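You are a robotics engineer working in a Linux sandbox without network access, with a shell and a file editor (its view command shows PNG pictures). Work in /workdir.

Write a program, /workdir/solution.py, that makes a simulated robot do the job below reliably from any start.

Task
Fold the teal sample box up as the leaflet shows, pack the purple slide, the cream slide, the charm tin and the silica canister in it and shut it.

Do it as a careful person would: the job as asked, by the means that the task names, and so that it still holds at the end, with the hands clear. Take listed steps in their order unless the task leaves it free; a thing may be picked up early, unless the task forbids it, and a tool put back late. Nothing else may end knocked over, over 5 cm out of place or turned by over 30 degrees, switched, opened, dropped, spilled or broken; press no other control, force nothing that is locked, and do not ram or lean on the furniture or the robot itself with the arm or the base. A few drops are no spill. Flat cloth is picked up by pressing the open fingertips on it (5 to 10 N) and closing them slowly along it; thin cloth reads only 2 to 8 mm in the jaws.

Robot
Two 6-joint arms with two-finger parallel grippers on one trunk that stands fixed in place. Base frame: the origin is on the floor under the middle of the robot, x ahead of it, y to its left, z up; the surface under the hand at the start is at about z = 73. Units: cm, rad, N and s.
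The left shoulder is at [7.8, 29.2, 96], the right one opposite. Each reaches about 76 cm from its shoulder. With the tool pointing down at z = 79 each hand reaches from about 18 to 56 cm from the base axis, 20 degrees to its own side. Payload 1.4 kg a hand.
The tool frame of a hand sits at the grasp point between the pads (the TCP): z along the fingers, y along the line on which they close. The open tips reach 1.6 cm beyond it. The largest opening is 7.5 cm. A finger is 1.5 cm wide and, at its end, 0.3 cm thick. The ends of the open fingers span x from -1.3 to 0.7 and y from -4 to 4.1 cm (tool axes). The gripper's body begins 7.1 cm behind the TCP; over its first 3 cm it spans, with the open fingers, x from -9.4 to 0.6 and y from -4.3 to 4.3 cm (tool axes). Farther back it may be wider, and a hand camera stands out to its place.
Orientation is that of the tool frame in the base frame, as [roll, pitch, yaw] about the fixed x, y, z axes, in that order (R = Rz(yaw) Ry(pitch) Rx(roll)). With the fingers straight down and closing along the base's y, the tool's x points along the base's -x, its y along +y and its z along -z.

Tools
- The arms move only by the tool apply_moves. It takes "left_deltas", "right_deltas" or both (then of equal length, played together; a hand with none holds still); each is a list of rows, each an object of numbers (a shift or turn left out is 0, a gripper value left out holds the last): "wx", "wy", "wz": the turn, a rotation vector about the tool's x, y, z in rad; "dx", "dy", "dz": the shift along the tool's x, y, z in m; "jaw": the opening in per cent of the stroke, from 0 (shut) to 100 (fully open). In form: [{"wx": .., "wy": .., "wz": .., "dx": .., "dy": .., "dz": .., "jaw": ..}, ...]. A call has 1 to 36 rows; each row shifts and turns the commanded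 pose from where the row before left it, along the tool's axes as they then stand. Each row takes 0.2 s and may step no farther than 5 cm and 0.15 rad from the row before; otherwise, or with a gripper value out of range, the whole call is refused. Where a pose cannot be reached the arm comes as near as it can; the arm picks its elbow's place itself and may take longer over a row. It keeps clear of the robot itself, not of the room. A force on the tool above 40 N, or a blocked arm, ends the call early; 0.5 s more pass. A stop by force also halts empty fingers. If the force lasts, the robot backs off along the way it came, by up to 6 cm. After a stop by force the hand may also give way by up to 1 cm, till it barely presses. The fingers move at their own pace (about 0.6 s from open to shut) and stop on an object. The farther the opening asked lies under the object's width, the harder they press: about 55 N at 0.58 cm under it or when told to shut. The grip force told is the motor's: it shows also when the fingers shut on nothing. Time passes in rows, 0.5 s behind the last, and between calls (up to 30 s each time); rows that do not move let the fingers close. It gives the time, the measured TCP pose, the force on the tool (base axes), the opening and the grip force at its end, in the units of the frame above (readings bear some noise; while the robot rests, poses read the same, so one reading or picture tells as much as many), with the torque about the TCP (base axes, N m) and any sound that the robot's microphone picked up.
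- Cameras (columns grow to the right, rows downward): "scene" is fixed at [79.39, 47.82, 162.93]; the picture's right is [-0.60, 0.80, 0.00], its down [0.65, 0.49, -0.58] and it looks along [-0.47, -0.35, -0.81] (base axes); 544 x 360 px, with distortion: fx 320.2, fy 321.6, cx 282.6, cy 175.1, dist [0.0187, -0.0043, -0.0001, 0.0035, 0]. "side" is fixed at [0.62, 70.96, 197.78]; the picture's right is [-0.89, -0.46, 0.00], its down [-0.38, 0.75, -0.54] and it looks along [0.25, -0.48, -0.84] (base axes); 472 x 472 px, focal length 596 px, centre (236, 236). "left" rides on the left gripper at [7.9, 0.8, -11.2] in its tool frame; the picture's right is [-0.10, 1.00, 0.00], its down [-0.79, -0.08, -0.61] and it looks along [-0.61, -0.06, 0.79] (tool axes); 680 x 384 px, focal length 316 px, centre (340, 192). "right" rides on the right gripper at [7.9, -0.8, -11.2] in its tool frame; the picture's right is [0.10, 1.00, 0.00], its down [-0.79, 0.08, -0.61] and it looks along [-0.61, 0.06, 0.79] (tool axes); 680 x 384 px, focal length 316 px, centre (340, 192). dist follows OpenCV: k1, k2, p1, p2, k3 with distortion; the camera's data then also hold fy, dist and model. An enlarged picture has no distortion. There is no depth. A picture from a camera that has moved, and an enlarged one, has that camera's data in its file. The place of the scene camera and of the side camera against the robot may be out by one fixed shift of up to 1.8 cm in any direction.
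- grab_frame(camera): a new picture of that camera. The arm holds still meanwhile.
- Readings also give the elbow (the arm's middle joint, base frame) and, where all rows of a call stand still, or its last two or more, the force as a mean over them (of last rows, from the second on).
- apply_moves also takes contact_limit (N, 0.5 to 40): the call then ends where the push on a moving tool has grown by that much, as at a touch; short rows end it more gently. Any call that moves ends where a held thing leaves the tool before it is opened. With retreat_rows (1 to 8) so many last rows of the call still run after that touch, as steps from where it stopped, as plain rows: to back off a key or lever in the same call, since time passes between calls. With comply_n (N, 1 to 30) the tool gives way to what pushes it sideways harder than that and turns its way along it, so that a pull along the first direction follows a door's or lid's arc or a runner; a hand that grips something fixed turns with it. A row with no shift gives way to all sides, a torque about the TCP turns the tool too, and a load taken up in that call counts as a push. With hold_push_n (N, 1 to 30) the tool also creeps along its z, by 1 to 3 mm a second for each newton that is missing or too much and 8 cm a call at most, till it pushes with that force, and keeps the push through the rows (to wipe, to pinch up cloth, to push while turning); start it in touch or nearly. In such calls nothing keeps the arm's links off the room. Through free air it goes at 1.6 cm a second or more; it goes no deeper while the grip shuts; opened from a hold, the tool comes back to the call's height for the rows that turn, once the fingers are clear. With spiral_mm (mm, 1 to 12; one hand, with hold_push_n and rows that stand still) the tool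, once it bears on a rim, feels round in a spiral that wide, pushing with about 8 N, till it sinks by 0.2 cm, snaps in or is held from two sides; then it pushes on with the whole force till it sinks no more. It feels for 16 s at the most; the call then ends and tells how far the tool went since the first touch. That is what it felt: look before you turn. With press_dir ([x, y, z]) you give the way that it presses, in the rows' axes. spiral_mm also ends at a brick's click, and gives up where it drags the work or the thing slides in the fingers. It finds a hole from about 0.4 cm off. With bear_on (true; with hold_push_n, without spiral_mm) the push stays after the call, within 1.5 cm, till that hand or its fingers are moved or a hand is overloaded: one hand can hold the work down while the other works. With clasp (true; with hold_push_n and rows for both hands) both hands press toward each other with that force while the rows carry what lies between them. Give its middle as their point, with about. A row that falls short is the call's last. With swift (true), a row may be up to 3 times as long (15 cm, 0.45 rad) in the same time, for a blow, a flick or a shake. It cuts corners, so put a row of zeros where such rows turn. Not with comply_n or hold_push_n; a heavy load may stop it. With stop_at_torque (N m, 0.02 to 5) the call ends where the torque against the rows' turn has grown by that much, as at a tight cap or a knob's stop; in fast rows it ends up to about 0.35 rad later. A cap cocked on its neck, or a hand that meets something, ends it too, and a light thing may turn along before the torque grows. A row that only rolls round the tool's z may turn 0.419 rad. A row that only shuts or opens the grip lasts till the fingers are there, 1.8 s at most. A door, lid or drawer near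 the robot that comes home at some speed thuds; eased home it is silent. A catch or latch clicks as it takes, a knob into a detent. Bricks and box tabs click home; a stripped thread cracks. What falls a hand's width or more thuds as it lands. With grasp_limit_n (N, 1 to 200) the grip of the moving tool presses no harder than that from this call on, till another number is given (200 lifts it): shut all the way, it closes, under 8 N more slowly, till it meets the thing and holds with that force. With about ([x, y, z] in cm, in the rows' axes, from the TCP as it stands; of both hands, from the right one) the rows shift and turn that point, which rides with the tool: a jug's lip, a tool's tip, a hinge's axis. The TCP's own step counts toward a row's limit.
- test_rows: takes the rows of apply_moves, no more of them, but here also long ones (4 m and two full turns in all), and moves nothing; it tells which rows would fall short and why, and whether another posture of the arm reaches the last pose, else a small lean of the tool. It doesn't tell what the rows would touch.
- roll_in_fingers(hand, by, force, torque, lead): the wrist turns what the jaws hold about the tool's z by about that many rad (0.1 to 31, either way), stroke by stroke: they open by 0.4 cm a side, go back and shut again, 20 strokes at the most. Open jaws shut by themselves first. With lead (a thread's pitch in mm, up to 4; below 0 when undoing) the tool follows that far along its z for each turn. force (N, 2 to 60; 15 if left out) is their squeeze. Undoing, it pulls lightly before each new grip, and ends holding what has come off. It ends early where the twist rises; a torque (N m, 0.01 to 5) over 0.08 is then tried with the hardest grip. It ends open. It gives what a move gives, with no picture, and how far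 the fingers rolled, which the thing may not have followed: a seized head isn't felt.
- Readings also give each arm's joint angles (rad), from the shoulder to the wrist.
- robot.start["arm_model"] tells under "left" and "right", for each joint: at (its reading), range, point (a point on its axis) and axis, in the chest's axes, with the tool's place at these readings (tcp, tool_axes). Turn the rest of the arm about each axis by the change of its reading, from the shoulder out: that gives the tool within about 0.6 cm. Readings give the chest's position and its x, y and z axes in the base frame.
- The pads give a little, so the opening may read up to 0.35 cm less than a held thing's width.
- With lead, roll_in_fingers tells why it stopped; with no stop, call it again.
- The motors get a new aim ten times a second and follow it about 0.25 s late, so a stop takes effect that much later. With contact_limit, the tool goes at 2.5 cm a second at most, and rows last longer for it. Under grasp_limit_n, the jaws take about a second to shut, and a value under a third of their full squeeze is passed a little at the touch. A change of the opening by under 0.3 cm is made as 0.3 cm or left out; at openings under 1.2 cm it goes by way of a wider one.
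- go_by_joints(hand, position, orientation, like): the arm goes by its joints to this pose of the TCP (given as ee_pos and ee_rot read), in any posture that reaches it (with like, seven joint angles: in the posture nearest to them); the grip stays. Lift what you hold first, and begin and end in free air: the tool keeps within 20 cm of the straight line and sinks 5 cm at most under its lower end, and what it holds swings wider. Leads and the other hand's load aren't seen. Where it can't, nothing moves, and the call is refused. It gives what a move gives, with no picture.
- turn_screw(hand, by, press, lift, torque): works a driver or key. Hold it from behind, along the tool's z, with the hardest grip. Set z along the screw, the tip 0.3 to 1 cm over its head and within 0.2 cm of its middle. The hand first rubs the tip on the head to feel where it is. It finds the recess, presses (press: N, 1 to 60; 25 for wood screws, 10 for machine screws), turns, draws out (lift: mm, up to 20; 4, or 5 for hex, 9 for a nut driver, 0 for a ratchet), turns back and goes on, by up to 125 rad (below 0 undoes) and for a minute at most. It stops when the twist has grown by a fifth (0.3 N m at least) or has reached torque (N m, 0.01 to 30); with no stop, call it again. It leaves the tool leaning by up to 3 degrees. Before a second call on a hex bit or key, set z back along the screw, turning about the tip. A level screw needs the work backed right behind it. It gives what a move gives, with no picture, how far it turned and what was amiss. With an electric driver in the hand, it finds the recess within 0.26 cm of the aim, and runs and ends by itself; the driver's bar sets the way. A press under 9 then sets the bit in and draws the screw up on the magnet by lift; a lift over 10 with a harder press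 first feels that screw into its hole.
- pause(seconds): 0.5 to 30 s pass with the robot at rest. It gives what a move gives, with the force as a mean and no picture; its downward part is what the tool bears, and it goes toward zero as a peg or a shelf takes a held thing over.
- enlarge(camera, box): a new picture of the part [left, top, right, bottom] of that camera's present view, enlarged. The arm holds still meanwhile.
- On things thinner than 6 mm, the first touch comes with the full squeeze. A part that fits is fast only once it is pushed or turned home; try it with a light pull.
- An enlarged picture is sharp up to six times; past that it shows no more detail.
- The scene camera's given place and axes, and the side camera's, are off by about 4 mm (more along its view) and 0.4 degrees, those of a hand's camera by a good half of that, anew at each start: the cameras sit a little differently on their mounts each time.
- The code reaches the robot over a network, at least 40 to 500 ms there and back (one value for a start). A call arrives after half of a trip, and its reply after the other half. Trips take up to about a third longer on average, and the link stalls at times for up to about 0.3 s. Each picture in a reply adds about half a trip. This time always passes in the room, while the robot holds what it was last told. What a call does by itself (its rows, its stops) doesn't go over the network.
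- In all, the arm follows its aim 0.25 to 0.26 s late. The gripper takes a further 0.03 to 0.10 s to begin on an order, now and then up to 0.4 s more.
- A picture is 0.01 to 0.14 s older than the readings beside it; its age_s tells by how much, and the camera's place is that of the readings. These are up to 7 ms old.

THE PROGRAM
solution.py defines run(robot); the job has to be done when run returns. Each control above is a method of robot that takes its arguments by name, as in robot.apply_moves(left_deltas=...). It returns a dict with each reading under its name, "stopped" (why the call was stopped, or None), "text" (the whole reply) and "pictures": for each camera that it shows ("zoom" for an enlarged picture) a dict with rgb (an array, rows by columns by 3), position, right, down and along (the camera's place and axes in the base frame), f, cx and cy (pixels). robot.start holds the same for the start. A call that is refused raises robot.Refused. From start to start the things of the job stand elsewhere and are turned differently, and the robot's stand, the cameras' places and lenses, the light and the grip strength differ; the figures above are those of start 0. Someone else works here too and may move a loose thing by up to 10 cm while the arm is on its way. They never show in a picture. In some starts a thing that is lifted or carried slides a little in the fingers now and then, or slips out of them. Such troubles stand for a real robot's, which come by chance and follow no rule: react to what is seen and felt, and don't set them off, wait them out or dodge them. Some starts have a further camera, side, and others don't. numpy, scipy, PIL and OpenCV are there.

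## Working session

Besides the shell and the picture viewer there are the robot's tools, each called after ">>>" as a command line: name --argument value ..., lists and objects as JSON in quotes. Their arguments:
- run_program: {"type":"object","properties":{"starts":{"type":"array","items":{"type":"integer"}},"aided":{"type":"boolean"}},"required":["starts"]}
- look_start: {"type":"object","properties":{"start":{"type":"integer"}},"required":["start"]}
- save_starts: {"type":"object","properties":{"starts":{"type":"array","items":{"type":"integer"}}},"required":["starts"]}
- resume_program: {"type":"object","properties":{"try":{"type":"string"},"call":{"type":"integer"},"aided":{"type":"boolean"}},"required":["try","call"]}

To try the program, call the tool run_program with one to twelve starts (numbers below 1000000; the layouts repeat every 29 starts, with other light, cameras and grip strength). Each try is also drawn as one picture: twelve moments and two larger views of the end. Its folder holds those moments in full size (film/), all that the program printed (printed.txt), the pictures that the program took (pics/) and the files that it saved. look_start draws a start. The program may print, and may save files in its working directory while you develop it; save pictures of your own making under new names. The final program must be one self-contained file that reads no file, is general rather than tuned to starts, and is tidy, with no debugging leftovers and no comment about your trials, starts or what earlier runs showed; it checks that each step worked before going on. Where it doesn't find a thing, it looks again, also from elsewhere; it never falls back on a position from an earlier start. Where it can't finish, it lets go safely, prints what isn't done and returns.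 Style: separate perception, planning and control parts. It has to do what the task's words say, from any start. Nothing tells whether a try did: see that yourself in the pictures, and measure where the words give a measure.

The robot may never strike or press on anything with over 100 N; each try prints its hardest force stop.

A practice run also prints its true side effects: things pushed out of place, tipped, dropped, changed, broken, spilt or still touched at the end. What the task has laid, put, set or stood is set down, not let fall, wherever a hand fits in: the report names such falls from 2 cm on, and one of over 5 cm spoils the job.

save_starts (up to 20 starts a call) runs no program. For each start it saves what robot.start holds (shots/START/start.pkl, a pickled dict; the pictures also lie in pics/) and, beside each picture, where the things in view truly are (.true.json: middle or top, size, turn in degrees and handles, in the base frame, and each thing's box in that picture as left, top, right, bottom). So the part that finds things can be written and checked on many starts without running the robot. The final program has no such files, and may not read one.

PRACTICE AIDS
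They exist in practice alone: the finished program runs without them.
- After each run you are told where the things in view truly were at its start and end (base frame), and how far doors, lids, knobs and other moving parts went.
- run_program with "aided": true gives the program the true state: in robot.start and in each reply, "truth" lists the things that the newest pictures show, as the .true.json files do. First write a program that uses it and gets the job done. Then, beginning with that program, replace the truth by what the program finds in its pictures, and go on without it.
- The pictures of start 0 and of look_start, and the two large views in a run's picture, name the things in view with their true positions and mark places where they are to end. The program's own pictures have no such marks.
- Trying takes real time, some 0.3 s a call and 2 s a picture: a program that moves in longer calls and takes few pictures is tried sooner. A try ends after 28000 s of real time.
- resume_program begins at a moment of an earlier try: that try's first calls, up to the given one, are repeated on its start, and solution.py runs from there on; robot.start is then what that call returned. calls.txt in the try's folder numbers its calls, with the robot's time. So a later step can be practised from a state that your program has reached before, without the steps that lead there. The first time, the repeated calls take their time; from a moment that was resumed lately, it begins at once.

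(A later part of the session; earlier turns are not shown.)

>>> run_program --starts '[16,17,18,19,20,22]' --aided true

```text
start 16: the program ran to its end; ended at 1702 s after 611 calls; force stops 2, the hardest at 40 N; side effects: none; picture: runs/115_start16/film.png
truly, at the start (base frame, cm): teal sample box middle [42.7, -4.7, 73.1], turned 166.0 degrees; purple slide middle [45.9, 32.1, 75.2], turned -62.0 degrees; teal sample box inside top [42.7, -4.9, 73.3], turned 166.0 degrees; cream slide middle [59.3, 21.6, 75.2], turned -84.0 degrees; charm tin middle [49.6, -43.3, 74.1], turned 24.0 degrees; silica canister middle [36.1, -47.5, 74.5], turned 172.0 degrees; teal sample box lid middle [37.6, -24.8, 73.1], turned to -0.0 degrees (shut 90.0, open 0.0); teal sample box right lid wing middle [25.5, -22.1, 73.1], turned to 0.0 degrees (shut 90.0, open 0.0); teal sample box back wall middle [40.1, -15.0, 73.1], turned to -0.0 degrees (shut 90.0, open 0.0); teal sample box right back ear middle [27.0, -11.4, 73.1], turned to 0.0 degrees (shut 90.0, open 0.0); teal sample box lid flap middle [35.3, -34.2, 73.1], turned to -0.0 degrees (shut 90.0, open 0.0); gift tray middle [50.0, 60.0, 74.1], turned -90.0 degrees; teal sample box left lid wing middle [49.6, -28.2, 73.1], turned to 0.0 degrees (shut 90.0, open 0.0); teal sample box left back ear middle [53.4, -18.0, 73.1], turned to 0.0 degrees (shut 90.0, open 0.0); teal sample box right side middle [29.5, -1.4, 73.1], turned to -0.0 degrees (shut 90.0, open 0.0); folded teal t-shirt middle [56.3, 59.9, 74.4], turned -91.0 degrees
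truly, at the end (base frame, cm): teal sample box middle [42.8, 9.1, 73.1], turned 179.0 degrees; purple slide middle [45.0, 12.2, 75.5], turned -93.0 degrees; teal sample box inside top [42.8, 8.9, 73.3], turned 179.0 degrees; cream slide middle [44.3, 5.6, 75.5], turned -92.0 degrees; charm tin middle [35.8, 10.7, 74.4], turned -24.0 degrees; teal sample box wall top middle [42.9, 16.4, 79.1], turned to 84.6 degrees (shut 90.0, open 0.0); teal sample box front wall middle [42.9, 16.7, 76.1], turned to 89.5 degrees (shut 90.0, open 0.0); teal sample box inner wall middle [42.9, 16.0, 76.2], turned to 94.7 degrees (shut 90.0, open 0.0); teal sample box lid flap middle [42.9, 15.6, 75.9], turned to 85.2 degrees (shut 90.0, open 0.0); teal sample box right side middle [32.1, 9.3, 76.1], turned to 89.7 degrees (shut 90.0, open 0.0); teal sample box right lid wing middle [32.7, 8.8, 76.5], turned to 93.2 degrees (shut 90.0, open 0.0); teal sample box left front ear middle [50.6, 16.2, 76.1], turned to 89.6 degrees (shut 90.0, open 0.0); teal sample box lid middle [42.7, 8.4, 78.7], turned to 94.6 degrees (shut 90.0, open 0.0); gift tray middle [50.0, 60.0, 74.1], turned -90.0 degrees; teal sample box right back ear middle [34.9, 1.9, 76.1], turned to 89.5 degrees (shut 90.0, open 0.0); teal sample box left lid wing middle [52.8, 8.4, 76.5], turned to 92.8 degrees (shut 90.0, open 0.0)
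truly, parts that move: teal sample box lid turns from 90 (shut) to 0 (open) degrees: -0 at the start, -1 to 94.6 on the way, 94.6 at the end; teal sample box right lid wing turns from 90 (shut) to 0 (open) degrees: 0 at the start, 0 to 172 on the way, 93.2 at the end; teal sample box back wall turns from 90 (shut) to 0 (open) degrees: -0 at the start, -0.1 to 90.4 on the way, 88 at the end; teal sample box right back ear turns from 90 (shut) to 0 (open) degrees: 0 at the start, -29.8 to 172 on the way, 89.5 at the end; teal sample box lid flap turns from 90 (shut) to 0 (open) degrees: -0 at the start, -0 to 101.5 on the way, 85.2 at the end; teal sample box left lid wing turns from 90 (shut) to 0 (open) degrees: 0 at the start, 0 to 170.8 on the way, 92.8 at the end; teal sample box left back ear turns from 90 (shut) to 0 (open) degrees: 0 at the start, -44.5 to 172 on the way, 89.5 at the end; teal sample box right side turns from 90 (shut) to 0 (open) degrees: -0 at the start, -0 to 146 on the way, 89.7 at the end
0 c29 [26.4 -61.2 -1.5]
1 c63 purp>table crea>table
2 c220 !stopped in row 36 (left hand): the force on the tool passed  boxx2 !stopped in row 6 (left hand): the force on the tool passed i !stopped in row 11 (left hand): the arm was blocked (hand on  s-=9x2 s-=90 box s+=11 s+=88x2
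3 c308 fe+=95 be+=94 fe-=95 be-=93
4 c372 inner=7 front=42 front=89 front=88
5 c505 w-=11 w-=94 w+=11x2 w+=93 flap=15x2 flap=53 back=31
6 c521 purp>box
7 c536 crea>box
8 c553 char>box
9 c569 sili>box
10 c610 lid=90 lid=83
END [42.8 9.1 179.0] front=90 top=85 inner=95 back=88? lid=95 flap=85 s+=90 s-=90? fe+=90 fe-=90 be+=90? be-=90? w+=93 w-=93? purp[-2.1 -3.1 2.5] crea[-1.6 3.5 2.5] char[7.0 -1.5 1.4] sili[7.2 3.2 1.8]

start 17: the program ran to its end; ended at 1867 s after 630 calls; force stops 0; side effects: none; picture: runs/115_start17/film.png
truly, at the start (base frame, cm): teal sample box middle [45.1, 15.6, 73.1], turned 146.0 degrees; purple slide middle [45.4, 52.1, 75.2], turned -22.0 degrees; teal sample box inside top [45.0, 15.5, 73.3], turned 146.0 degrees; cream slide middle [69.4, 39.1, 75.2], turned 110.0 degrees; charm tin middle [33.9, -21.0, 74.1], turned 167.0 degrees; silica canister middle [51.3, -26.4, 74.5], turned 97.0 degrees; teal sample box lid flap middle [28.1, -9.5, 73.1], turned to 0.0 degrees (shut 90.0, open 0.0); teal sample box lid middle [33.5, -1.5, 73.1], turned to -0.0 degrees (shut 90.0, open 0.0); teal sample box right side middle [33.8, 23.3, 73.1], turned to 0.0 degrees (shut 90.0, open 0.0); teal sample box right lid wing middle [23.0, 5.2, 73.1], turned to 0.0 degrees (shut 90.0, open 0.0); teal sample box right front ear middle [39.6, 31.8, 73.1], turned to -0.0 degrees (shut 90.0, open 0.0); teal sample box right back ear middle [28.1, 14.8, 73.1], turned to 0.0 degrees (shut 90.0, open 0.0); teal sample box back wall middle [39.1, 6.9, 73.1], turned to -0.0 degrees (shut 90.0, open 0.0); teal sample box left lid wing middle [43.6, -8.8, 73.1], turned to 0.0 degrees (shut 90.0, open 0.0); teal sample box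 front wall middle [51.1, 24.4, 73.1], turned to -0.0 degrees (shut 90.0, open 0.0); teal sample box wall top middle [52.9, 27.2, 73.1], turned to -0.0 degrees (shut 90.0, open 0.0)
truly, at the end (base frame, cm): teal sample box middle [43.6, 7.2, 73.1], turned -179.0 degrees; purple slide middle [45.8, 9.6, 75.5], turned -92.0 degrees; teal sample box inside top [43.6, 7.0, 73.3], turned -179.0 degrees; cream slide middle [45.7, 3.5, 75.5], turned 88.0 degrees; charm tin middle [36.3, 9.0, 74.4], turned 50.0 degrees; silica canister middle [36.0, 4.0, 74.8], turned 156.0 degrees; teal sample box right front ear middle [35.7, 14.3, 76.1], turned to 89.6 degrees (shut 90.0, open 0.0); teal sample box wall top middle [43.4, 14.5, 79.1], turned to 86.5 degrees (shut 90.0, open 0.0); teal sample box front wall middle [43.4, 14.9, 76.1], turned to 89.6 degrees (shut 90.0, open 0.0); teal sample box inner wall middle [43.4, 14.2, 76.2], turned to 93.9 degrees (shut 90.0, open 0.0); teal sample box lid flap middle [43.4, 13.8, 76.0], turned to 84.3 degrees (shut 90.0, open 0.0); teal sample box right side middle [32.9, 6.9, 76.1], turned to 89.7 degrees (shut 90.0, open 0.0); teal sample box right lid wing middle [33.5, 6.5, 76.5], turned to 93.6 degrees (shut 90.0, open 0.0); teal sample box left front ear middle [51.1, 14.7, 76.1], turned to 89.6 degrees (shut 90.0, open 0.0); teal sample box lid middle [43.6, 6.5, 78.8], turned to 94.3 degrees (shut 90.0, open 0.0); teal sample box right back ear middle [36.0, -0.3, 76.1], turned to 89.5 degrees (shut 90.0, open 0.0)
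truly, parts that move: teal sample box lid flap turns from 90 (shut) to 0 (open) degrees: 0 at the start, 0 to 102.8 on the way, 84.3 at the end; teal sample box lid turns from 90 (shut) to 0 (open) degrees: -0 at the start, -0.7 to 94.3 on the way, 94.3 at the end; teal sample box right side turns from 90 (shut) to 0 (open) degrees: 0 at the start, 0 to 148.4 on the way, 89.7 at the end; teal sample box right lid wing turns from 90 (shut) to 0 (open) degrees: 0 at the start, 0 to 172 on the way, 93.6 at the end; teal sample box right front ear turns from 90 (shut) to 0 (open) degrees: -0 at the start, -37.6 to 172 on the way, 89.6 at the end; teal sample box right back ear turns from 90 (shut) to 0 (open) degrees: 0 at the start, -38 to 172 on the way, 89.5 at the end; teal sample box back wall turns from 90 (shut) to 0 (open) degrees: -0 at the start, -0.1 to 90.4 on the way, 88 at the end; teal sample box left lid wing turns from 90 (shut) to 0 (open) degrees: 0 at the start, 0 to 172 on the way, 93.5 at the end
0 c29 [29.0 -45.0 0.0]
1 c63 char>table sili>table
2 c204 boxx2 s-=12x2 s-=90 box s+=15 s+=88x2
3 c312 fe+=96 be+=94 fe-=94 be-=90 s+=89
4 c375 inner=7 front=42 front=88 front=89
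5 c521 box w-=12x2 w-=94 box w+=11 w+=93 flap=12 flap=53 back=31
6 c538 purp>box
7 c553 crea>box
8 c570 char>box
9 c587 sili>box
10 c629 lid=87 lid=92
END [43.6 7.2 -179.0] front=90 top=86 inner=94 back=88? lid=94 flap=84 s+=90 s-=90? fe+=90 fe-=90 be+=90 be-=90? w+=94 w-=94? purp[-2.2 -2.4 2.5] crea[-2.0 3.7 2.5] char[7.3 -1.9 1.4] sili[7.7 3.1 1.8]

start 18: the program ran to its end; ended at 1722 s after 590 calls; force stops 0; side effects: none; picture: runs/115_start18/film.png
truly, at the start (base frame, cm): teal sample box middle [50.0, -9.1, 73.1], turned -17.0 degrees; purple slide middle [35.0, 34.2, 75.2], turned -167.0 degrees; teal sample box inside top [50.1, -8.9, 73.3], turned -17.0 degrees; cream slide middle [45.6, 29.7, 75.2], turned 161.0 degrees; charm tin middle [57.7, -43.4, 74.1], turned -103.0 degrees; silica canister middle [47.7, -42.6, 74.5], turned -82.0 degrees; gift tray middle [45.0, 55.0, 74.1], turned -90.0 degrees; folded teal t-shirt middle [51.3, 54.9, 74.4], turned -91.0 degrees; teal sample box left front ear middle [34.1, -15.0, 73.1], turned to -0.0 degrees (shut 90.0, open 0.0); teal sample box left side middle [37.0, -5.2, 73.1], turned to 0.0 degrees (shut 90.0, open 0.0); teal sample box front wall middle [47.0, -19.3, 73.1], turned to -0.0 degrees (shut 90.0, open 0.0); teal sample box wall top middle [46.0, -22.4, 73.1], turned to -0.0 degrees (shut 90.0, open 0.0); teal sample box inner wall middle [45.1, -25.5, 73.1], turned to -0.0 degrees (shut 90.0, open 0.0); teal sample box left back ear middle [40.0, 4.7, 73.1], turned to 0.0 degrees (shut 90.0, open 0.0); teal sample box left lid wing middle [44.2, 14.7, 73.1], turned to 0.0 degrees (shut 90.0, open 0.0); teal sample box back wall middle [53.1, 1.1, 73.1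], turned to -0.0 degrees (shut 90.0, open 0.0)
truly, at the end (base frame, cm): teal sample box middle [44.4, -9.7, 73.1], turned 1.0 degrees; purple slide middle [46.2, -11.7, 75.5], turned 88.0 degrees; teal sample box inside top [44.4, -9.6, 73.3], turned 1.0 degrees; cream slide middle [46.7, -5.3, 75.5], turned -91.0 degrees; charm tin middle [37.2, -12.1, 74.4], turned 36.0 degrees; silica canister middle [37.0, -7.0, 74.8], turned -19.0 degrees; teal sample box left front ear middle [36.9, -17.2, 76.1], turned to 89.6 degrees (shut 90.0, open 0.0); teal sample box wall top middle [44.6, -17.1, 79.1], turned to 83.4 degrees (shut 90.0, open 0.0); teal sample box front wall middle [44.6, -17.4, 76.1], turned to 89.6 degrees (shut 90.0, open 0.0); gift tray middle [45.0, 54.9, 74.1], turned -90.0 degrees; teal sample box inner wall middle [44.6, -16.7, 76.2], turned to 95.9 degrees (shut 90.0, open 0.0); teal sample box lid flap middle [44.6, -16.3, 75.9], turned to 85.2 degrees (shut 90.0, open 0.0); teal sample box left side middle [33.8, -10.0, 76.1], turned to 89.7 degrees (shut 90.0, open 0.0); teal sample box left lid wing middle [34.4, -9.5, 76.5], turned to 94.0 degrees (shut 90.0, open 0.0); folded teal t-shirt middle [51.3, 54.9, 74.4], turned -91.0 degrees; teal sample box lid middle [44.4, -9.0, 78.7], turned to 94.6 degrees (shut 90.0, open 0.0)
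truly, parts that move: teal sample box left front ear turns from 90 (shut) to 0 (open) degrees: -0 at the start, -12 to 172 on the way, 89.6 at the end; teal sample box left side turns from 90 (shut) to 0 (open) degrees: 0 at the start, 0 to 138.9 on the way, 89.7 at the end; teal sample box front wall turns from 90 (shut) to 0 (open) degrees: -0 at the start, -0.2 to 90.6 on the way, 89.6 at the end; teal sample box wall top turns from 90 (shut) to 0 (open) degrees: -0 at the start, -0.1 to 94.1 on the way, 83.4 at the end; teal sample box inner wall turns from 90 (shut) to 0 (open) degrees: -0 at the start, -0 to 109.6 on the way, 95.9 at the end; teal sample box left back ear turns from 90 (shut) to 0 (open) degrees: 0 at the start, -12.2 to 172 on the way, 89.6 at the end; teal sample box left lid wing turns from 90 (shut) to 0 (open) degrees: 0 at the start, 0 to 172 on the way, 94 at the end; teal sample box back wall turns from 90 (shut) to 0 (open) degrees: -0 at the start, -0.1 to 90.5 on the way, 88 at the end
0 c29 [24.2 -65.4 1.5]
1 c63 purp>table crea>table
2 c201 boxx2 s+=14x2 s+=89 box s-=15 s-=86x2
3 c288 fe-=95 be-=97 fe+=94 be+=93
4 c355 inner=6 front=43 front=90 front=91
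5 c468 w+=14 w+=96 w-=10 w-=94 flap=10 flap=55 back=32
6 c504 purp>box (no way) purp>table purp>box
7 c520 crea>box
8 c536 char>box
9 c551 sili>box
10 c588 lid=85 lid=84
END [44.4 -9.7 1.0] front=90 top=83 inner=96 back=88? lid=95 flap=85 s+=90? s-=90 fe+=90? fe-=90 be+=90? be-=90? w+=95? w-=94 purp[1.8 -2.0 2.5] crea[2.4 4.4 2.5] char[-7.2 -2.3 1.4] sili[-7.4 2.8 1.8]

start 19: the program ran to its end; ended at 1955 s after 604 calls; force stops 1, the hardest at 40 N; side effects: none; picture: runs/115_start19/film.png
truly, at the start (base frame, cm): teal sample box middle [49.4, 12.1, 73.1], turned -172.0 degrees; purple slide middle [40.1, 41.7, 75.2], turned 119.0 degrees; teal sample box inside top [49.4, 11.9, 73.3], turned -172.0 degrees; cream slide middle [65.3, 37.4, 75.2], turned -34.0 degrees; charm tin middle [61.9, -25.0, 74.1], turned -92.0 degrees; silica canister middle [47.1, -27.4, 74.5], turned -43.0 degrees; teal sample box right front ear middle [34.5, 20.3, 73.1], turned to -0.0 degrees (shut 90.0, open 0.0); teal sample box right side middle [35.9, 10.2, 73.1], turned to 0.0 degrees (shut 90.0, open 0.0); teal sample box front wall middle [47.9, 22.6, 73.1], turned to -0.0 degrees (shut 90.0, open 0.0); teal sample box wall top middle [47.5, 25.8, 73.1], turned to -0.0 degrees (shut 90.0, open 0.0); teal sample box inner wall middle [47.0, 29.0, 73.1], turned to -0.0 degrees (shut 90.0, open 0.0); teal sample box right back ear middle [37.4, 0.0, 73.1], turned to 0.0 degrees (shut 90.0, open 0.0); teal sample box back wall middle [50.9, 1.5, 73.1], turned to -0.0 degrees (shut 90.0, open 0.0); teal sample box left front ear middle [61.5, 24.1, 73.1], turned to -0.0 degrees (shut 90.0, open 0.0); teal sample box left side middle [62.9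, 13.9, 73.1], turned to 0.0 degrees (shut 90.0, open 0.0); teal sample box right lid wing middle [40.0, -10.5, 73.1], turned to 0.0 degrees (shut 90.0, open 0.0)
truly, at the end (base frame, cm): teal sample box middle [45.9, 7.8, 73.1], turned -179.0 degrees; purple slide middle [48.2, 10.0, 75.5], turned 90.0 degrees; teal sample box inside top [45.9, 7.7, 73.3], turned -179.0 degrees; cream slide middle [48.8, 3.8, 75.5], turned -90.0 degrees; charm tin middle [38.8, 9.7, 74.4], turned -91.0 degrees; silica canister middle [38.7, 4.6, 74.8], turned 17.0 degrees; teal sample box right front ear middle [38.0, 15.0, 76.1], turned to 89.6 degrees (shut 90.0, open 0.0); teal sample box wall top middle [45.7, 15.2, 79.1], turned to 85.6 degrees (shut 90.0, open 0.0); teal sample box front wall middle [45.7, 15.5, 76.1], turned to 89.5 degrees (shut 90.0, open 0.0); teal sample box inner wall middle [45.7, 14.8, 76.2], turned to 93.7 degrees (shut 90.0, open 0.0); teal sample box lid flap middle [45.7, 14.4, 75.9], turned to 85.2 degrees (shut 90.0, open 0.0); teal sample box right side middle [35.2, 7.6, 76.1], turned to 89.7 degrees (shut 90.0, open 0.0); teal sample box right lid wing middle [35.9, 7.2, 76.5], turned to 95.1 degrees (shut 90.0, open 0.0); teal sample box left front ear middle [53.4, 15.3, 76.1], turned to 89.6 degrees (shut 90.0, open 0.0); teal sample box lid middle [45.9, 7.1, 78.7], turned to 94.6 degrees (shut 90.0, open 0.0); teal sample box right back ear middle [38.3, 0.3, 76.1], turned to 89.5 degrees (shut 90.0, open 0.0)
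truly, parts that move: teal sample box right front ear turns from 90 (shut) to 0 (open) degrees: -0 at the start, -15.7 to 172 on the way, 89.6 at the end; teal sample box right side turns from 90 (shut) to 0 (open) degrees: 0 at the start, 0 to 138.2 on the way, 89.7 at the end; teal sample box front wall turns from 90 (shut) to 0 (open) degrees: -0 at the start, -0.7 to 90.6 on the way, 89.5 at the end; teal sample box wall top turns from 90 (shut) to 0 (open) degrees: -0 at the start, -0.1 to 89.4 on the way, 85.6 at the end; teal sample box inner wall turns from 90 (shut) to 0 (open) degrees: -0 at the start, -0 to 108.8 on the way, 93.7 at the end; teal sample box right back ear turns from 90 (shut) to 0 (open) degrees: 0 at the start, -15.9 to 172 on the way, 89.5 at the end; teal sample box back wall turns from 90 (shut) to 0 (open) degrees: -0 at the start, -0.1 to 90.5 on the way, 88 at the end; teal sample box left front ear turns from 90 (shut) to 0 (open) degrees: -0 at the start, -34.7 to 162.8 on the way, 89.6 at the end
0 c29 [33.5 -56.0 0.0]
1 c64 purp>table sili>table
2 c203 box !stopped in row 6 (left hand): the force on the tool passed i !stopped in row 10 (left hand): the arm was blocked (hand on  s-=12x2 s-=89 box s+=12 s+=87x2
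3 c306 fe+=98 be+=98 box fe-=90 be-=95
4 c371 inner=9 front=45 front=88 front=88
5 c500 w-=9 w-=97 box w+=8 w+=95 flap=9 flap=56 back=32
6 c517 purp>box
7 c532 crea>box
8 c549 char>box
9 c568 sili>box
10 c603 lid=87 lid=85
END [45.9 7.8 -179.0] front=90 top=86 inner=94 back=88? lid=95 flap=85 s+=90 s-=90? fe+=90 fe-=90 be+=90 be-=90? w+=95 w-=97? purp[-2.3 -2.2 2.5] crea[-2.8 4.1 2.5] char[7.1 -2.0 1.4] sili[7.3 3.1 1.8]

start 20: the program ran to its end; ended at 2017 s after 687 calls; force stops 1, the hardest at 40 N; side effects: none; picture: runs/115_start20/film.png
truly, at the start (base frame, cm): teal sample box middle [50.0, 6.3, 73.1], turned 153.0 degrees; purple slide middle [42.3, 38.3, 75.2], turned -64.0 degrees; teal sample box inside top [49.9, 6.2, 73.3], turned 153.0 degrees; cream slide middle [62.6, 42.0, 75.2], turned 7.0 degrees; charm tin middle [34.3, -34.0, 74.1], turned 11.0 degrees; silica canister middle [46.5, -41.3, 74.5], turned 7.0 degrees; teal sample box right lid wing middle [29.3, -6.8, 73.1], turned to 0.0 degrees (shut 90.0, open 0.0); teal sample box right back ear middle [33.2, 3.4, 73.1], turned to 0.0 degrees (shut 90.0, open 0.0); teal sample box lid middle [40.6, -12.1, 73.1], turned to 0.0 degrees (shut 90.0, open 0.0); teal sample box lid flap middle [36.2, -20.7, 73.1], turned to -0.0 degrees (shut 90.0, open 0.0); teal sample box back wall middle [45.2, -3.1, 73.1], turned to -0.0 degrees (shut 90.0, open 0.0); teal sample box right side middle [37.9, 12.5, 73.1], turned to 0.0 degrees (shut 90.0, open 0.0); teal sample box left lid wing middle [51.5, -18.1, 73.1], turned to 0.0 degrees (shut 90.0, open 0.0); gift tray middle [50.0, 65.0, 74.1], turned -90.0 degrees; teal sample box left back ear middle [57.4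, -9.0, 73.1], turned to 0.0 degrees (shut 90.0, open 0.0); teal sample box right front ear middle [42.5, 21.6, 73.1], turned to -0.0 degrees (shut 90.0, open 0.0)
truly, at the end (base frame, cm): teal sample box middle [42.1, 9.0, 73.1], turned -177.0 degrees; purple slide middle [44.5, 12.4, 75.5], turned -93.0 degrees; teal sample box inside top [42.2, 8.8, 73.3], turned -177.0 degrees; charm tin middle [34.9, 10.5, 74.4], turned -50.0 degrees; silica canister middle [34.8, 5.7, 74.8], turned -52.0 degrees; teal sample box right front ear middle [34.1, 15.9, 76.1], turned to 89.6 degrees (shut 90.0, open 0.0); teal sample box wall top middle [41.8, 16.3, 79.1], turned to 85.3 degrees (shut 90.0, open 0.0); teal sample box front wall middle [41.7, 16.7, 76.1], turned to 89.5 degrees (shut 90.0, open 0.0); teal sample box inner wall middle [41.8, 15.9, 76.2], turned to 94.0 degrees (shut 90.0, open 0.0); teal sample box lid flap middle [41.8, 15.5, 75.9], turned to 85.2 degrees (shut 90.0, open 0.0); teal sample box right side middle [31.5, 8.4, 76.1], turned to 90.1 degrees (shut 90.0, open 0.0); teal sample box right lid wing middle [32.2, 8.0, 76.5], turned to 95.2 degrees (shut 90.0, open 0.0); teal sample box left front ear middle [49.5, 16.7, 76.1], turned to 89.6 degrees (shut 90.0, open 0.0); teal sample box lid middle [42.2, 8.3, 78.7], turned to 94.6 degrees (shut 90.0, open 0.0); gift tray middle [50.0, 65.0, 74.1], turned -90.0 degrees; teal sample box right back ear middle [34.8, 1.3, 76.1], turned to 89.5 degrees (shut 90.0, open 0.0)
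truly, parts that move: teal sample box right lid wing turns from 90 (shut) to 0 (open) degrees: 0 at the start, 0 to 172 on the way, 95.2 at the end; teal sample box right back ear turns from 90 (shut) to 0 (open) degrees: 0 at the start, -39.4 to 172 on the way, 89.5 at the end; teal sample box lid turns from 90 (shut) to 0 (open) degrees: 0 at the start, -1.2 to 94.6 on the way, 94.6 at the end; teal sample box lid flap turns from 90 (shut) to 0 (open) degrees: -0 at the start, -0 to 103.4 on the way, 85.2 at the end; teal sample box back wall turns from 90 (shut) to 0 (open) degrees: -0 at the start, -0.1 to 90.5 on the way, 88 at the end; teal sample box right side turns from 90 (shut) to 0 (open) degrees: 0 at the start, 0 to 139.3 on the way, 90.1 at the end; teal sample box left lid wing turns from 90 (shut) to 0 (open) degrees: 0 at the start, 0 to 172 on the way, 94.9 at the end; teal sample box left back ear turns from 90 (shut) to 0 (open) degrees: 0 at the start, -40.5 to 172 on the way, 89.5 at the end
0 c29 [27.0 -56.2 -1.5]
1 c46 purp>table
2 c208 boxx2 s-=11x2 s-=90 box s+=15 s+=91x2
3 c300 fe+=97 be+=95 fe-=95 be-=94
4 c424 inner=5 !stopped in row 15 (left hand): the force on the tool passed  inner=10 inner=8 front=42x3 front=89 front=89
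5 c547 !stopped in row 10 (right hand): the arm was blocked (hand on w-=15 w-=96 w+=10 w+=95 flap=10 flap=54 back=31
6 c574 purp>box purp>box
7 c611 crea>box (no way) crea>table crea>box
8 c629 char>box
9 c645 sili>box
10 c686 lid=87 lid=82
END [42.1 9.0 -177.0] front=90 top=85 inner=94 back=88? lid=95 flap=85 s+=90 s-=90? fe+=90 fe-=90 be+=90? be-=90? w+=95 w-=95? purp[-2.6 -3.3 2.5] crea[-1.7 3.1 2.5] char[7.1 -1.9 1.4] sili[7.5 2.9 1.8]

start 22: the program ran to its end; ended at 1259 s after 413 calls; force stops 0; side effects: none; picture: runs/115_start22/film.png
truly, at the start (base frame, cm): teal sample box middle [32.4, 10.3, 73.1], turned 6.0 degrees; purple slide middle [30.4, 54.1, 75.2], turned 112.0 degrees; teal sample box inside top [32.4, 10.5, 73.3], turned 6.0 degrees; cream slide middle [53.0, 49.6, 75.2], turned 173.0 degrees; charm tin middle [44.8, -23.5, 74.1], turned -149.0 degrees; silica canister middle [51.3, -32.7, 74.5], turned -132.0 degrees; teal sample box lid middle [30.2, 30.9, 73.1], turned to 0.0 degrees (shut 90.0, open 0.0); teal sample box back wall middle [31.3, 20.9, 73.1], turned to -0.0 degrees (shut 90.0, open 0.0); teal sample box left lid wing middle [17.8, 30.0, 73.1], turned to 0.0 degrees (shut 90.0, open 0.0); teal sample box left back ear middle [17.8, 19.1, 73.1], turned to 0.0 degrees (shut 90.0, open 0.0); teal sample box lid flap middle [29.2, 40.5, 73.1], turned to -0.0 degrees (shut 90.0, open 0.0); teal sample box right lid wing middle [42.5, 32.6, 73.1], turned to 0.0 degrees (shut 90.0, open 0.0); teal sample box right back ear middle [44.8, 22.0, 73.1], turned to 0.0 degrees (shut 90.0, open 0.0); teal sample box left side middle [18.8, 8.9, 73.1], turned to -0.0 degrees (shut 90.0, open 0.0);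 teal sample box right side middle [45.9, 11.8, 73.1], turned to 0.0 degrees (shut 90.0, open 0.0); teal sample box front wall middle [33.5, -0.2, 73.1], turned to -0.0 degrees (shut 90.0, open 0.0)
truly, at the end (base frame, cm): teal sample box middle [37.0, -6.8, 73.2], turned -1.0 degrees; purple slide middle [30.4, 54.1, 75.2], turned 112.0 degrees; teal sample box inside top [37.0, -6.6, 73.3], turned -1.0 degrees; cream slide middle [53.0, 49.6, 75.2], turned 173.0 degrees; charm tin middle [50.3, -39.3, 74.1], turned -149.0 degrees; silica canister middle [51.3, -32.7, 74.5], turned -132.0 degrees; teal sample box inner wall middle [36.7, -23.7, 74.4], turned to 19.8 degrees (shut 90.0, open 0.0); teal sample box lid flap middle [37.6, 23.6, 73.2], turned to 0.2 degrees (shut 90.0, open 0.0); teal sample box wall top middle [36.7, -20.7, 73.2], turned to 3.8 degrees (shut 90.0, open 0.0); teal sample box left front ear middle [29.0, -13.7, 76.3], turned to 94.7 degrees (shut 90.0, open 0.0); teal sample box front wall middle [36.8, -17.4, 73.2], turned to -0.0 degrees (shut 90.0, open 0.0); teal sample box left lid wing middle [25.0, 14.5, 73.2], turned to 0.3 degrees (shut 90.0, open 0.0); teal sample box lid middle [37.4, 13.9, 73.2], turned to -0.1 degrees (shut 90.0, open 0.0); teal sample box right front ear middle [44.6, -14.0, 76.1], turned to 95.8 degrees (shut 90.0, open 0.0); teal sample box left side middle [26.2, -6.6, 76.1], turned to 86.2 degrees (shut 90.0, open 0.0); teal sample box right lid wing middle [49.9, 14.0, 73.2], turned to 0.9 degrees (shut 90.0, open 0.0)
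truly, parts that move: teal sample box lid turns from 90 (shut) to 0 (open) degrees: 0 at the start, -0.3 to 2.6 on the way, -0.1 at the end; teal sample box back wall turns from 90 (shut) to 0 (open) degrees: -0 at the start, -1.5 to 4.3 on the way, 0.1 at the end; teal sample box left lid wing turns from 90 (shut) to 0 (open) degrees: 0 at the start, 0 to 0.5 on the way, 0.3 at the end; teal sample box left back ear turns from 90 (shut) to 0 (open) degrees: 0 at the start, -10.8 to 172 on the way, 94.3 at the end; teal sample box lid flap turns from 90 (shut) to 0 (open) degrees: -0 at the start, -0 to 0.3 on the way, 0.2 at the end; teal sample box right lid wing turns from 90 (shut) to 0 (open) degrees: 0 at the start, 0 to 1.3 on the way, 0.9 at the end; teal sample box right back ear turns from 90 (shut) to 0 (open) degrees: 0 at the start, -36.5 to 165.2 on the way, 89.8 at the end; teal sample box left side turns from 90 (shut) to 0 (open) degrees: -0 at the start, -0 to 137.9 on the way, 86.2 at the end
0 c29 [18.5 -45.5 0.0]
1 c46 char>table
2 c173 boxx2 s+=16 s+=88 box s-=11 s-=85x2
3 c273 fe-=96 be-=94 fe+=95 box be+=90
FAIL the front wall 408 the front wall does not rise inner=7 inner=9 inner=10 inner=12 front=0x4 [37.0 -6.8 -1.0] top=4 inner=20 s+=89 s-=86 fe+=96 fe-=95 be+=90 be-=94 w+=1?
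```

```bash
cd /workdir; for r in 115_start22 115_start20; do echo "== $r"; awk '/STEP the front/{f=1} /TRY the tabs/{f=0} f' runs/$r/log.txt | awk '/TRY the inner/{b=0; n++} /BEGIN/{k++} {print}' | awk '/^[0-9]+ apply/{l=$0; getline n; print l " ||" n; next} /BEGIN|TRY|DRAG/{print}' | sed -E "s/apply_moves \[[^]]*\]//; s/s\+=.*\|\|/|/; s/None//; s/\?//g; s/\[\] //; s/  +/ /g; s/## //; s/\(the readings.*one//" | awk '{key=$0; sub(/^[0-9]+ /,"",key); sub(/\|.*/,"",key); if (key!=last || $0 ~ /stopped/) print; last=key}' | cut -c1-175 | head -60; done
```

```text
== 115_start22
273 TRY the front wall does not rise ('front', 'side+', 'side-') 1
273 TRY the inner cannot be raised ('inner',) 1
274 [36.8 -7.1 0.0] | l gap 0.3 0d F[2.5 0.3 1.0] w7.44 | r gap 0.2 1d F[-0.6 0.5 -0.8] w7.51
275 BEGIN right m=-0.42 p=[-1.4 -16.9 1.8] z=[0.26 0.02 -0.97] x=[-0.97 0.01 -0.26]
276 [36.8 -7.1 0.0] | l gap 0.3 0d F[1.1 -0.2 0.1] w7.44 | r gap 0.2 0d F[0.5 -0.0 1.4] w7.22
278 [36.8 -7.1 0.0] top=1 | l gap 0.3 0d F[0.9 -0.4 0.8] w7.44 | r gap 6.0 11d F[1.0 -0.6 25.2] w7.22
279 [36.8 -7.3 0.0] top=8 inner=9 | l gap 0.3 0d F[1.3 -0.2 0.7] w7.44 | r gap 4.9 8d F[-1.4 -0.8 26.2] w6.36
280 [36.8 -7.0 0.0] top=17 inner=31 | l gap 0.3 0d F[1.2 -0.1 0.3] w7.44 | r gap 4.9 9d F[-2.5 -1.7 18.9] w5.59
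281 [36.8 -7.0 0.0] top=4 inner=10 | l gap 0.3 0d F[0.9 0.6 0.3] w7.44 | r gap 0.4 0d F[2.0 1.7 -1.7] w7.18
290 BEGIN left m=-0.00 p=[0.2 5.3 1.9] z=[-0.25 -0.43 -0.87] x=[0.44 0.75 -0.50]
291 [36.8 -7.0 0.0] top=4 inner=10 | l gap 0.4 1d F[-0.0 0.4 0.5] w6.03 | r gap 0.2 1d F[0.3 -0.2 -0.6] w7.47
293 BEGIN right m=0.00 p=[-0.6 -15.8 4.2] z=[-0.00 0.82 -0.57] x=[-1.00 -0.00 0.00]
294 [36.8 -7.0 0.0] top=4 inner=10 | l gap 8.0 12d F[-2.9 2.1 21.9] w5.99 | r gap 0.2 1d F[0.1 0.2 1.2] w7.47
296 [36.8 -7.0 0.0] top=4 inner=8 | l gap 8.0 12d F[-1.8 2.1 21.4] w6.03 | r gap 0.4 1d F[2.0 -1.1 -0.9] w7.47
301 [36.8 -7.0 -1.0] top=4 inner=8 | l gap 8.1 12d F[-1.2 1.6 22.3] w6.03 | r gap 0.4 1d F[-0.4 -0.1 -0.7] w7.47
307 TRY the front wall does not rise ('front', 'side+', 'side-') 2
307 TRY the inner cannot be raised ('inner',) 1
308 BEGIN right m=-0.78 p=[-1.4 -16.9 1.8] z=[0.26 0.03 -0.97] x=[-0.97 0.01 -0.26]
309 [36.8 -7.0 -1.0] top=4 inner=8 | l gap 0.3 0d F[1.1 -0.3 -0.0] w7.51 | r gap 0.3 0d F[0.1 0.4 1.2] w7.18
312 [36.8 -7.2 -1.0] top=10 inner=18 | l gap 0.2 0d F[0.6 0.0 0.2] w7.51 | r gap 5.1 9d F[-1.8 -1.4 26.6] w6.36
313 [36.8 -7.1 -1.0] top=14 inner=46 | l gap 0.2 0d F[1.0 0.1 -0.1] w7.51 | r gap 4.9 10d F[-1.4 -2.4 18.1] w5.33
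314 [37.0 -7.0 -1.0] top=4 inner=19 | l gap 0.2 0d F[0.8 -0.8 -0.7] w7.51 | r gap 0.5 1d F[-0.9 0.2 -2.3] w7.22
324 BEGIN left m=0.00 p=[0.1 5.0 1.9] z=[0.26 0.00 -0.97] x=[-0.97 -0.01 -0.26]
325 [37.0 -7.0 -1.0] top=4 inner=19 | l gap 0.4 0d F[1.2 -1.0 1.0] w5.99 | r gap 0.3 0d F[-0.3 0.1 -0.1] w7.51
327 BEGIN right m=-0.05 p=[1.6 -14.8 4.4] z=[0.26 0.79 -0.55] x=[-0.97 0.21 -0.15]
328 [37.0 -7.0 -1.0] top=4 inner=19 | l gap 7.5 10d F[-0.3 0.8 21.3] w5.99 | r gap 0.1 1d F[0.1 0.0 1.0] w7.51
330 [37.0 -7.0 -1.0] top=4 inner=11 | l gap 7.5 10d F[-0.9 1.2 22.6] w5.99 | r gap 0.3 0d F[1.6 -1.6 -0.8] w7.51
341 TRY the front wall does not rise ('front', 'side+', 'side-') 3
341 TRY the inner cannot be raised ('inner',) 1
342 BEGIN right m=-1.19 p=[-1.4 -16.9 1.8] z=[0.26 0.03 -0.97] x=[-0.97 0.01 -0.26]
343 [37.0 -7.0 -1.0] top=4 inner=11 | l gap 0.2 1d F[0.6 -0.1 -0.0] w7.51 | r gap 0.3 0d F[-0.5 -0.3 1.2] w7.22
346 [37.0 -7.2 -1.0] top=8 inner=23 | l gap 0.2 1d F[0.4 0.8 0.0] w7.51 | r gap 5.0 9d F[-1.1 -1.1 25.6] w6.07
347 [37.0 -6.9 -1.0] top=10 inner=55 | l gap 0.2 1d F[0.4 -0.0 0.1] w7.51 | r gap 5.0 10d F[-2.1 -1.8 18.8] w4.85
348 [37.0 -6.7 -1.0] front=-1 top=4 inner=24 | l gap 0.2 1d F[0.5 0.1 0.0] w7.51 | r gap 0.5 1d F[-1.2 0.6 -1.4] w7.18
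358 BEGIN left m=0.00 p=[0.1 5.0 1.9] z=[0.26 0.00 -0.97] x=[-0.97 -0.01 -0.26]
359 [37.0 -6.7 -1.0] front=-1 top=4 inner=24 | l gap 0.6 0d F[0.4 -0.0 0.9] w5.99 | r gap 0.3 0d F[-0.5 0.1 -0.6] w7.47
361 [37.0 -6.7 -1.0] top=4 inner=24 | l gap 8.0 11d F[-1.1 2.5 22.3] w5.99 | r gap 0.2 0d F[-0.5 0.8 0.1] w7.47
361 BEGIN right m=-0.10 p=[1.2 -14.6 4.7] z=[0.50 0.71 -0.50] x=[-0.87 0.41 -0.29]
362 [37.0 -6.7 -1.0] top=4 inner=24 | l gap 8.0 11d F[-0.8 1.8 21.6] w5.99 | r gap 0.2 1d F[-0.0 -0.1 1.4] w7.47
364 [37.0 -6.7 -1.0] top=4 inner=18 | l gap 7.9 11d F[-1.9 1.2 21.4] w5.99 | r gap 0.3 0d F[0.9 -0.2 -1.8] w7.47
375 TRY the front wall does not rise ('front', 'side+', 'side-') 4
375 TRY the inner cannot be raised ('inner',) 1
376 BEGIN right m=-1.57 p=[-1.4 -16.9 1.8] z=[0.26 0.03 -0.97] x=[-0.97 0.01 -0.26]
377 [37.0 -6.7 -1.0] top=4 inner=18 | l gap 0.4 0d F[0.6 -0.3 -0.0] w7.51 | r gap 0.4 0d F[0.2 -0.3 1.4] w7.18
380 [37.0 -6.9 -1.0] top=7 inner=33 | l gap 0.4 0d F[0.8 0.6 0.2] w7.51 | r gap 5.0 9d F[-0.6 -1.6 23.3] w5.62
381 [37.0 -6.8 -1.0] top=10 inner=63 | l gap 0.4 0d F[0.5 0.3 0.2] w7.51 | r gap 4.9 10d F[-1.9 -2.3 17.5] w4.7
382 [37.0 -6.8 -1.0] top=4 inner=30 | l gap 0.4 0d F[1.0 1.3 1.2] w7.51 | r gap 0.4 0d F[1.8 1.4 -1.2] w7.22
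391 BEGIN left m=0.00 p=[0.2 5.3 1.9] z=[-0.24 -0.44 -0.87] x=[0.42 0.76 -0.50]
392 [37.0 -6.8 -1.0] top=4 inner=30 | l gap 0.5 1d F[-0.8 0.3 1.0] w5.99 | r gap 0.4 1d F[0.0 -0.0 -0.2] w7.51
394 BEGIN right m=-0.17 p=[-2.0 -14.2 4.3] z=[-0.00 0.71 -0.71] x=[-1.00 -0.00 0.00]
395 [37.0 -6.8 -1.0] top=4 inner=30 | l gap 8.2 12d F[-1.3 1.5 21.9] w5.99 | r gap 0.3 1d F[0.4 -0.3 0.8] w7.51
397 [37.0 -6.8 -1.0] top=4 inner=20 | l gap 8.2 12d F[-2.0 1.0 22.1] w5.99 | r gap 0.3 0d F[1.3 -0.3 -0.3] w7.51
== 115_start20
300 TRY the front wall does not rise ('front', 'side+', 'side-') 1
300 TRY the inner cannot be raised ('inner',) 1
301 BEGIN left m=-0.34 p=[1.4 -16.9 1.9] z=[-0.26 0.02 -0.97] x=[0.97 0.01 -0.26]
302 [42.1 8.5 -179.0] | l gap 0.2 1d F[-0.1 -0.5 1.0] w7.48 | r gap 0.3 0d F[0.7 0.2 0.3] w7.5
304 [42.1 8.5 -179.0] top=1 | l gap 7.2 12d F[0.3 0.1 26.4] w7.48 | r gap 0.3 0d F[0.9 -0.4 0.9] w7.5
305 [42.1 8.7 -179.0] top=8 inner=8 | l gap 6.3 10d F[-1.2 1.6 25.0] w6.78 | r gap 0.3 0d F[1.3 -0.4 0.6] w7.5
306 [42.1 8.6 -179.0] top=31 inner=18 | l gap 5.5 9d F[-1.8 1.3 19.6] w5.88 | r gap 0.3 0d F[0.9 -0.1 0.1] w7.5
307 [42.1 8.6 -179.0] top=9 inner=3 | l gap 0.6 1d F[0.3 -0.1 -1.5] w7.2 | r gap 0.3 0d F[0.5 0.0 0.1] w7.5
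315 BEGIN right m=0.00 p=[-0.1 5.0 1.9] z=[-0.26 -0.00 -0.97] x=[0.97 0.01 -0.26]
316 [42.1 8.6 -179.0] top=9 inner=3 | l gap 0.4 1d F[-0.6 -0.5 -0.7] w7.5 | r gap 0.2 0d F[-1.2 -1.1 0.9] w5.99
318 BEGIN left m=0.00 p=[-2.1 -17.0 4.2] z=[0.00 0.82 -0.57] x=[1.00 0.00 -0.00]
319 [42.1 8.6 -179.0] top=9 inner=3 | l gap 0.1 0d F[0.6 0.2 0.5] w7.5 | r gap 8.7 12d F[0.7 0.3 21.8] w5.99
321 stopped in row 15 (left hand): the force on the tool passed its limit at 40 N  [42.1 8.7 -179.0] top=9 inner=3 | l gap 11.5 3d F[0.9 -0.7 0.1] w7.5 | r gap 9.3 13d F[0.8 -
322 [42.1 8.7 -179.0] top=9 inner=3 | l gap 0.0 0d F[-0.1 0.3 -0.0] w7.5 | r gap 0.0 0d F[0.1 -0.3 1.1] w5.99
323 [42.1 8.7 -179.0] top=12 inner=5 | l gap 0.6 0d F[0.1 1.3 -1.4] w7.5 | r gap 0.0 0d F[-0.3 -0.3 1.8] w5.99
325 [42.1 8.6 -179.0] top=12 inner=5 | l gap 0.2 1d F[0.8 -0.1 0.2] w7.5 | r gap 0.0 0d F[-0.7 -0.9 1.2] w7.2
330 TRY the front wall does not rise ('front', 'side+', 'side-') 2
330 TRY the inner cannot be raised ('inner',) 1
331 BEGIN left m=-0.76 p=[1.4 -16.9 1.9] z=[-0.26 0.02 -0.97] x=[0.97 0.00 -0.26]
332 [42.1 8.6 -179.0] top=12 inner=5 | l gap 0.3 1d F[0.3 -0.5 0.9] w7.2 | r gap 0.2 1d F[0.8 -0.1 0.3] w7.5
335 [42.1 8.8 -179.0] top=21 inner=11 | l gap 6.4 11d F[-1.3 1.6 23.7] w6.1 | r gap 0.2 1d F[0.9 -0.3 0.1] w7.5
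336 [42.1 8.7 -179.0] top=35 inner=31 | l gap 5.5 9d F[-2.0 0.9 18.6] w5.54 | r gap 0.2 1d F[1.1 0.1 0.1] w7.5
337 [42.1 8.7 -179.0] top=13 inner=10 | l gap 0.3 0d F[1.8 -0.9 -1.7] w7.22 | r gap 0.2 1d F[0.9 0.2 -0.1] w7.5
345 BEGIN right m=0.00 p=[-0.1 5.0 1.9] z=[-0.26 -0.00 -0.97] x=[0.97 0.01 -0.26]
346 [42.1 8.7 -179.0] top=13 inner=10 | l gap 0.3 0d F[-0.5 -0.5 -0.7] w7.5 | r gap 0.2 0d F[-1.2 -1.3 1.0] w5.99
348 BEGIN left m=-0.05 p=[-0.1 -15.5 4.2] z=[-0.26 0.79 -0.55] x=[0.97 0.21 -0.15]
349 [42.1 8.7 -179.0] top=13 inner=10 | l gap 0.3 1d F[0.4 0.6 1.1] w7.5 | r gap 8.6 11d F[1.6 0.7 21.8] w5.99
351 [42.1 8.7 -179.0] top=8 inner=7 | l gap 0.2 1d F[0.5 0.7 -0.6] w7.5 | r gap 8.6 12d F[1.1 1.3 22.5] w5.99
362 TRY the front wall does not rise ('front', 'side+', 'side-') 3
362 TRY the inner cannot be raised ('inner',) 1
363 BEGIN left m=-0.77 p=[0.3 -16.9 1.9] z=[-0.47 0.02 -0.88] x=[0.88 0.01 -0.47]
364 [42.1 8.7 -179.0] top=8 inner=7 | l gap 0.3 0d F[0.1 -0.3 1.5] w7.2 | r gap 0.2 1d F[1.1 -0.3 0.6] w7.5
367 [42.1 9.0 -179.0] top=16 inner=15 | l gap 9.3 19d F[-1.0 0.5 24.7] w6.1 | r gap 0.2 1d F[1.3 -0.2 -0.8] w7.5
368 [42.1 9.0 -179.0] top=25 inner=34 | l gap 5.8 11d F[-3.0 1.1 19.1] w5.43 | r gap 0.2 1d F[0.9 0.0 0.2] w7.5
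369 [42.1 9.0 -179.0] front=-1 top=8 inner=12 | l gap 0.2 0d F[1.5 -1.5 -1.9] w7.22 | r gap 0.2 1d F[1.7 -0.4 0.2] w7.5
377 BEGIN right m=0.00 p=[-0.1 5.0 1.9] z=[-0.26 -0.00 -0.97] x=[0.97 0.01 -0.26]
378 [42.1 9.0 -179.0] front=-1 top=8 inner=12 | l gap 0.3 1d F[-0.9 -0.3 -0.4] w7.5 | r gap 0.4 0d F[-0.9 -0.9 1.2] w5.99
380 [42.1 9.0 -179.0] top=8 inner=12 | l gap 0.3 1d F[-2.1 -0.5 0.0] w7.5 | r gap 8.7 11d F[-0.7 -1.6 21.6] w5.99
380 BEGIN left m=-0.10 p=[0.3 -16.5 4.2] z=[-0.50 0.71 -0.50] x=[0.87 0.41 -0.29]
381 [42.1 9.0 -179.0] top=8 inner=12 | l gap 0.4 1d F[0.1 0.6 1.3] w7.5 | r gap 8.7 11d F[-0.8 -1.0 22.1] w5.99
383 [42.1 9.0 -179.0] front=51 top=17 inner=15 | l gap 0.9 2d F[0.5 2.8 -0.3] w7.5 | r gap 8.7 11d F[-0.1 -0.9 21.6] w5.99
384 [42.1 9.0 -179.0] front=62 top=17 inner=15 | l gap 0.9 2d F[-0.3 1.9 -1.1] w7.5 | r gap 8.7 11d F[-1.3 -0.6 21.2] w5.99
385 [42.1 9.0 -179.0] front=72 top=17 inner=15 | l gap 0.7 1d F[-0.6 1.9 1.1] w7.5 | r gap 8.7 11d F[-1.3 -1.4 22.1] w5.99
386 [42.1 9.0 -179.0] front=82 top=17 inner=15 | l gap 0.8 2d F[1.0 2.7 0.5] w7.5 | r gap 8.7 11d F[-1.2 -0.8 21.8] w5.99
388 [42.1 9.0 -179.0] front=42 top=13 inner=14 | l gap 0.2 0d F[0.1 -0.2 -1.5] w7.5 | r gap 8.7 11d F[-0.7 -1.2 22.9] w5.99
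390 [42.1 9.0 -179.0] front=41 top=13 inner=14 | l gap 0.2 1d F[0.5 -0.2 0.6] w7.5 | r gap 1.1 1d F[-5.2 -4.4 -0.4] w5.99
```

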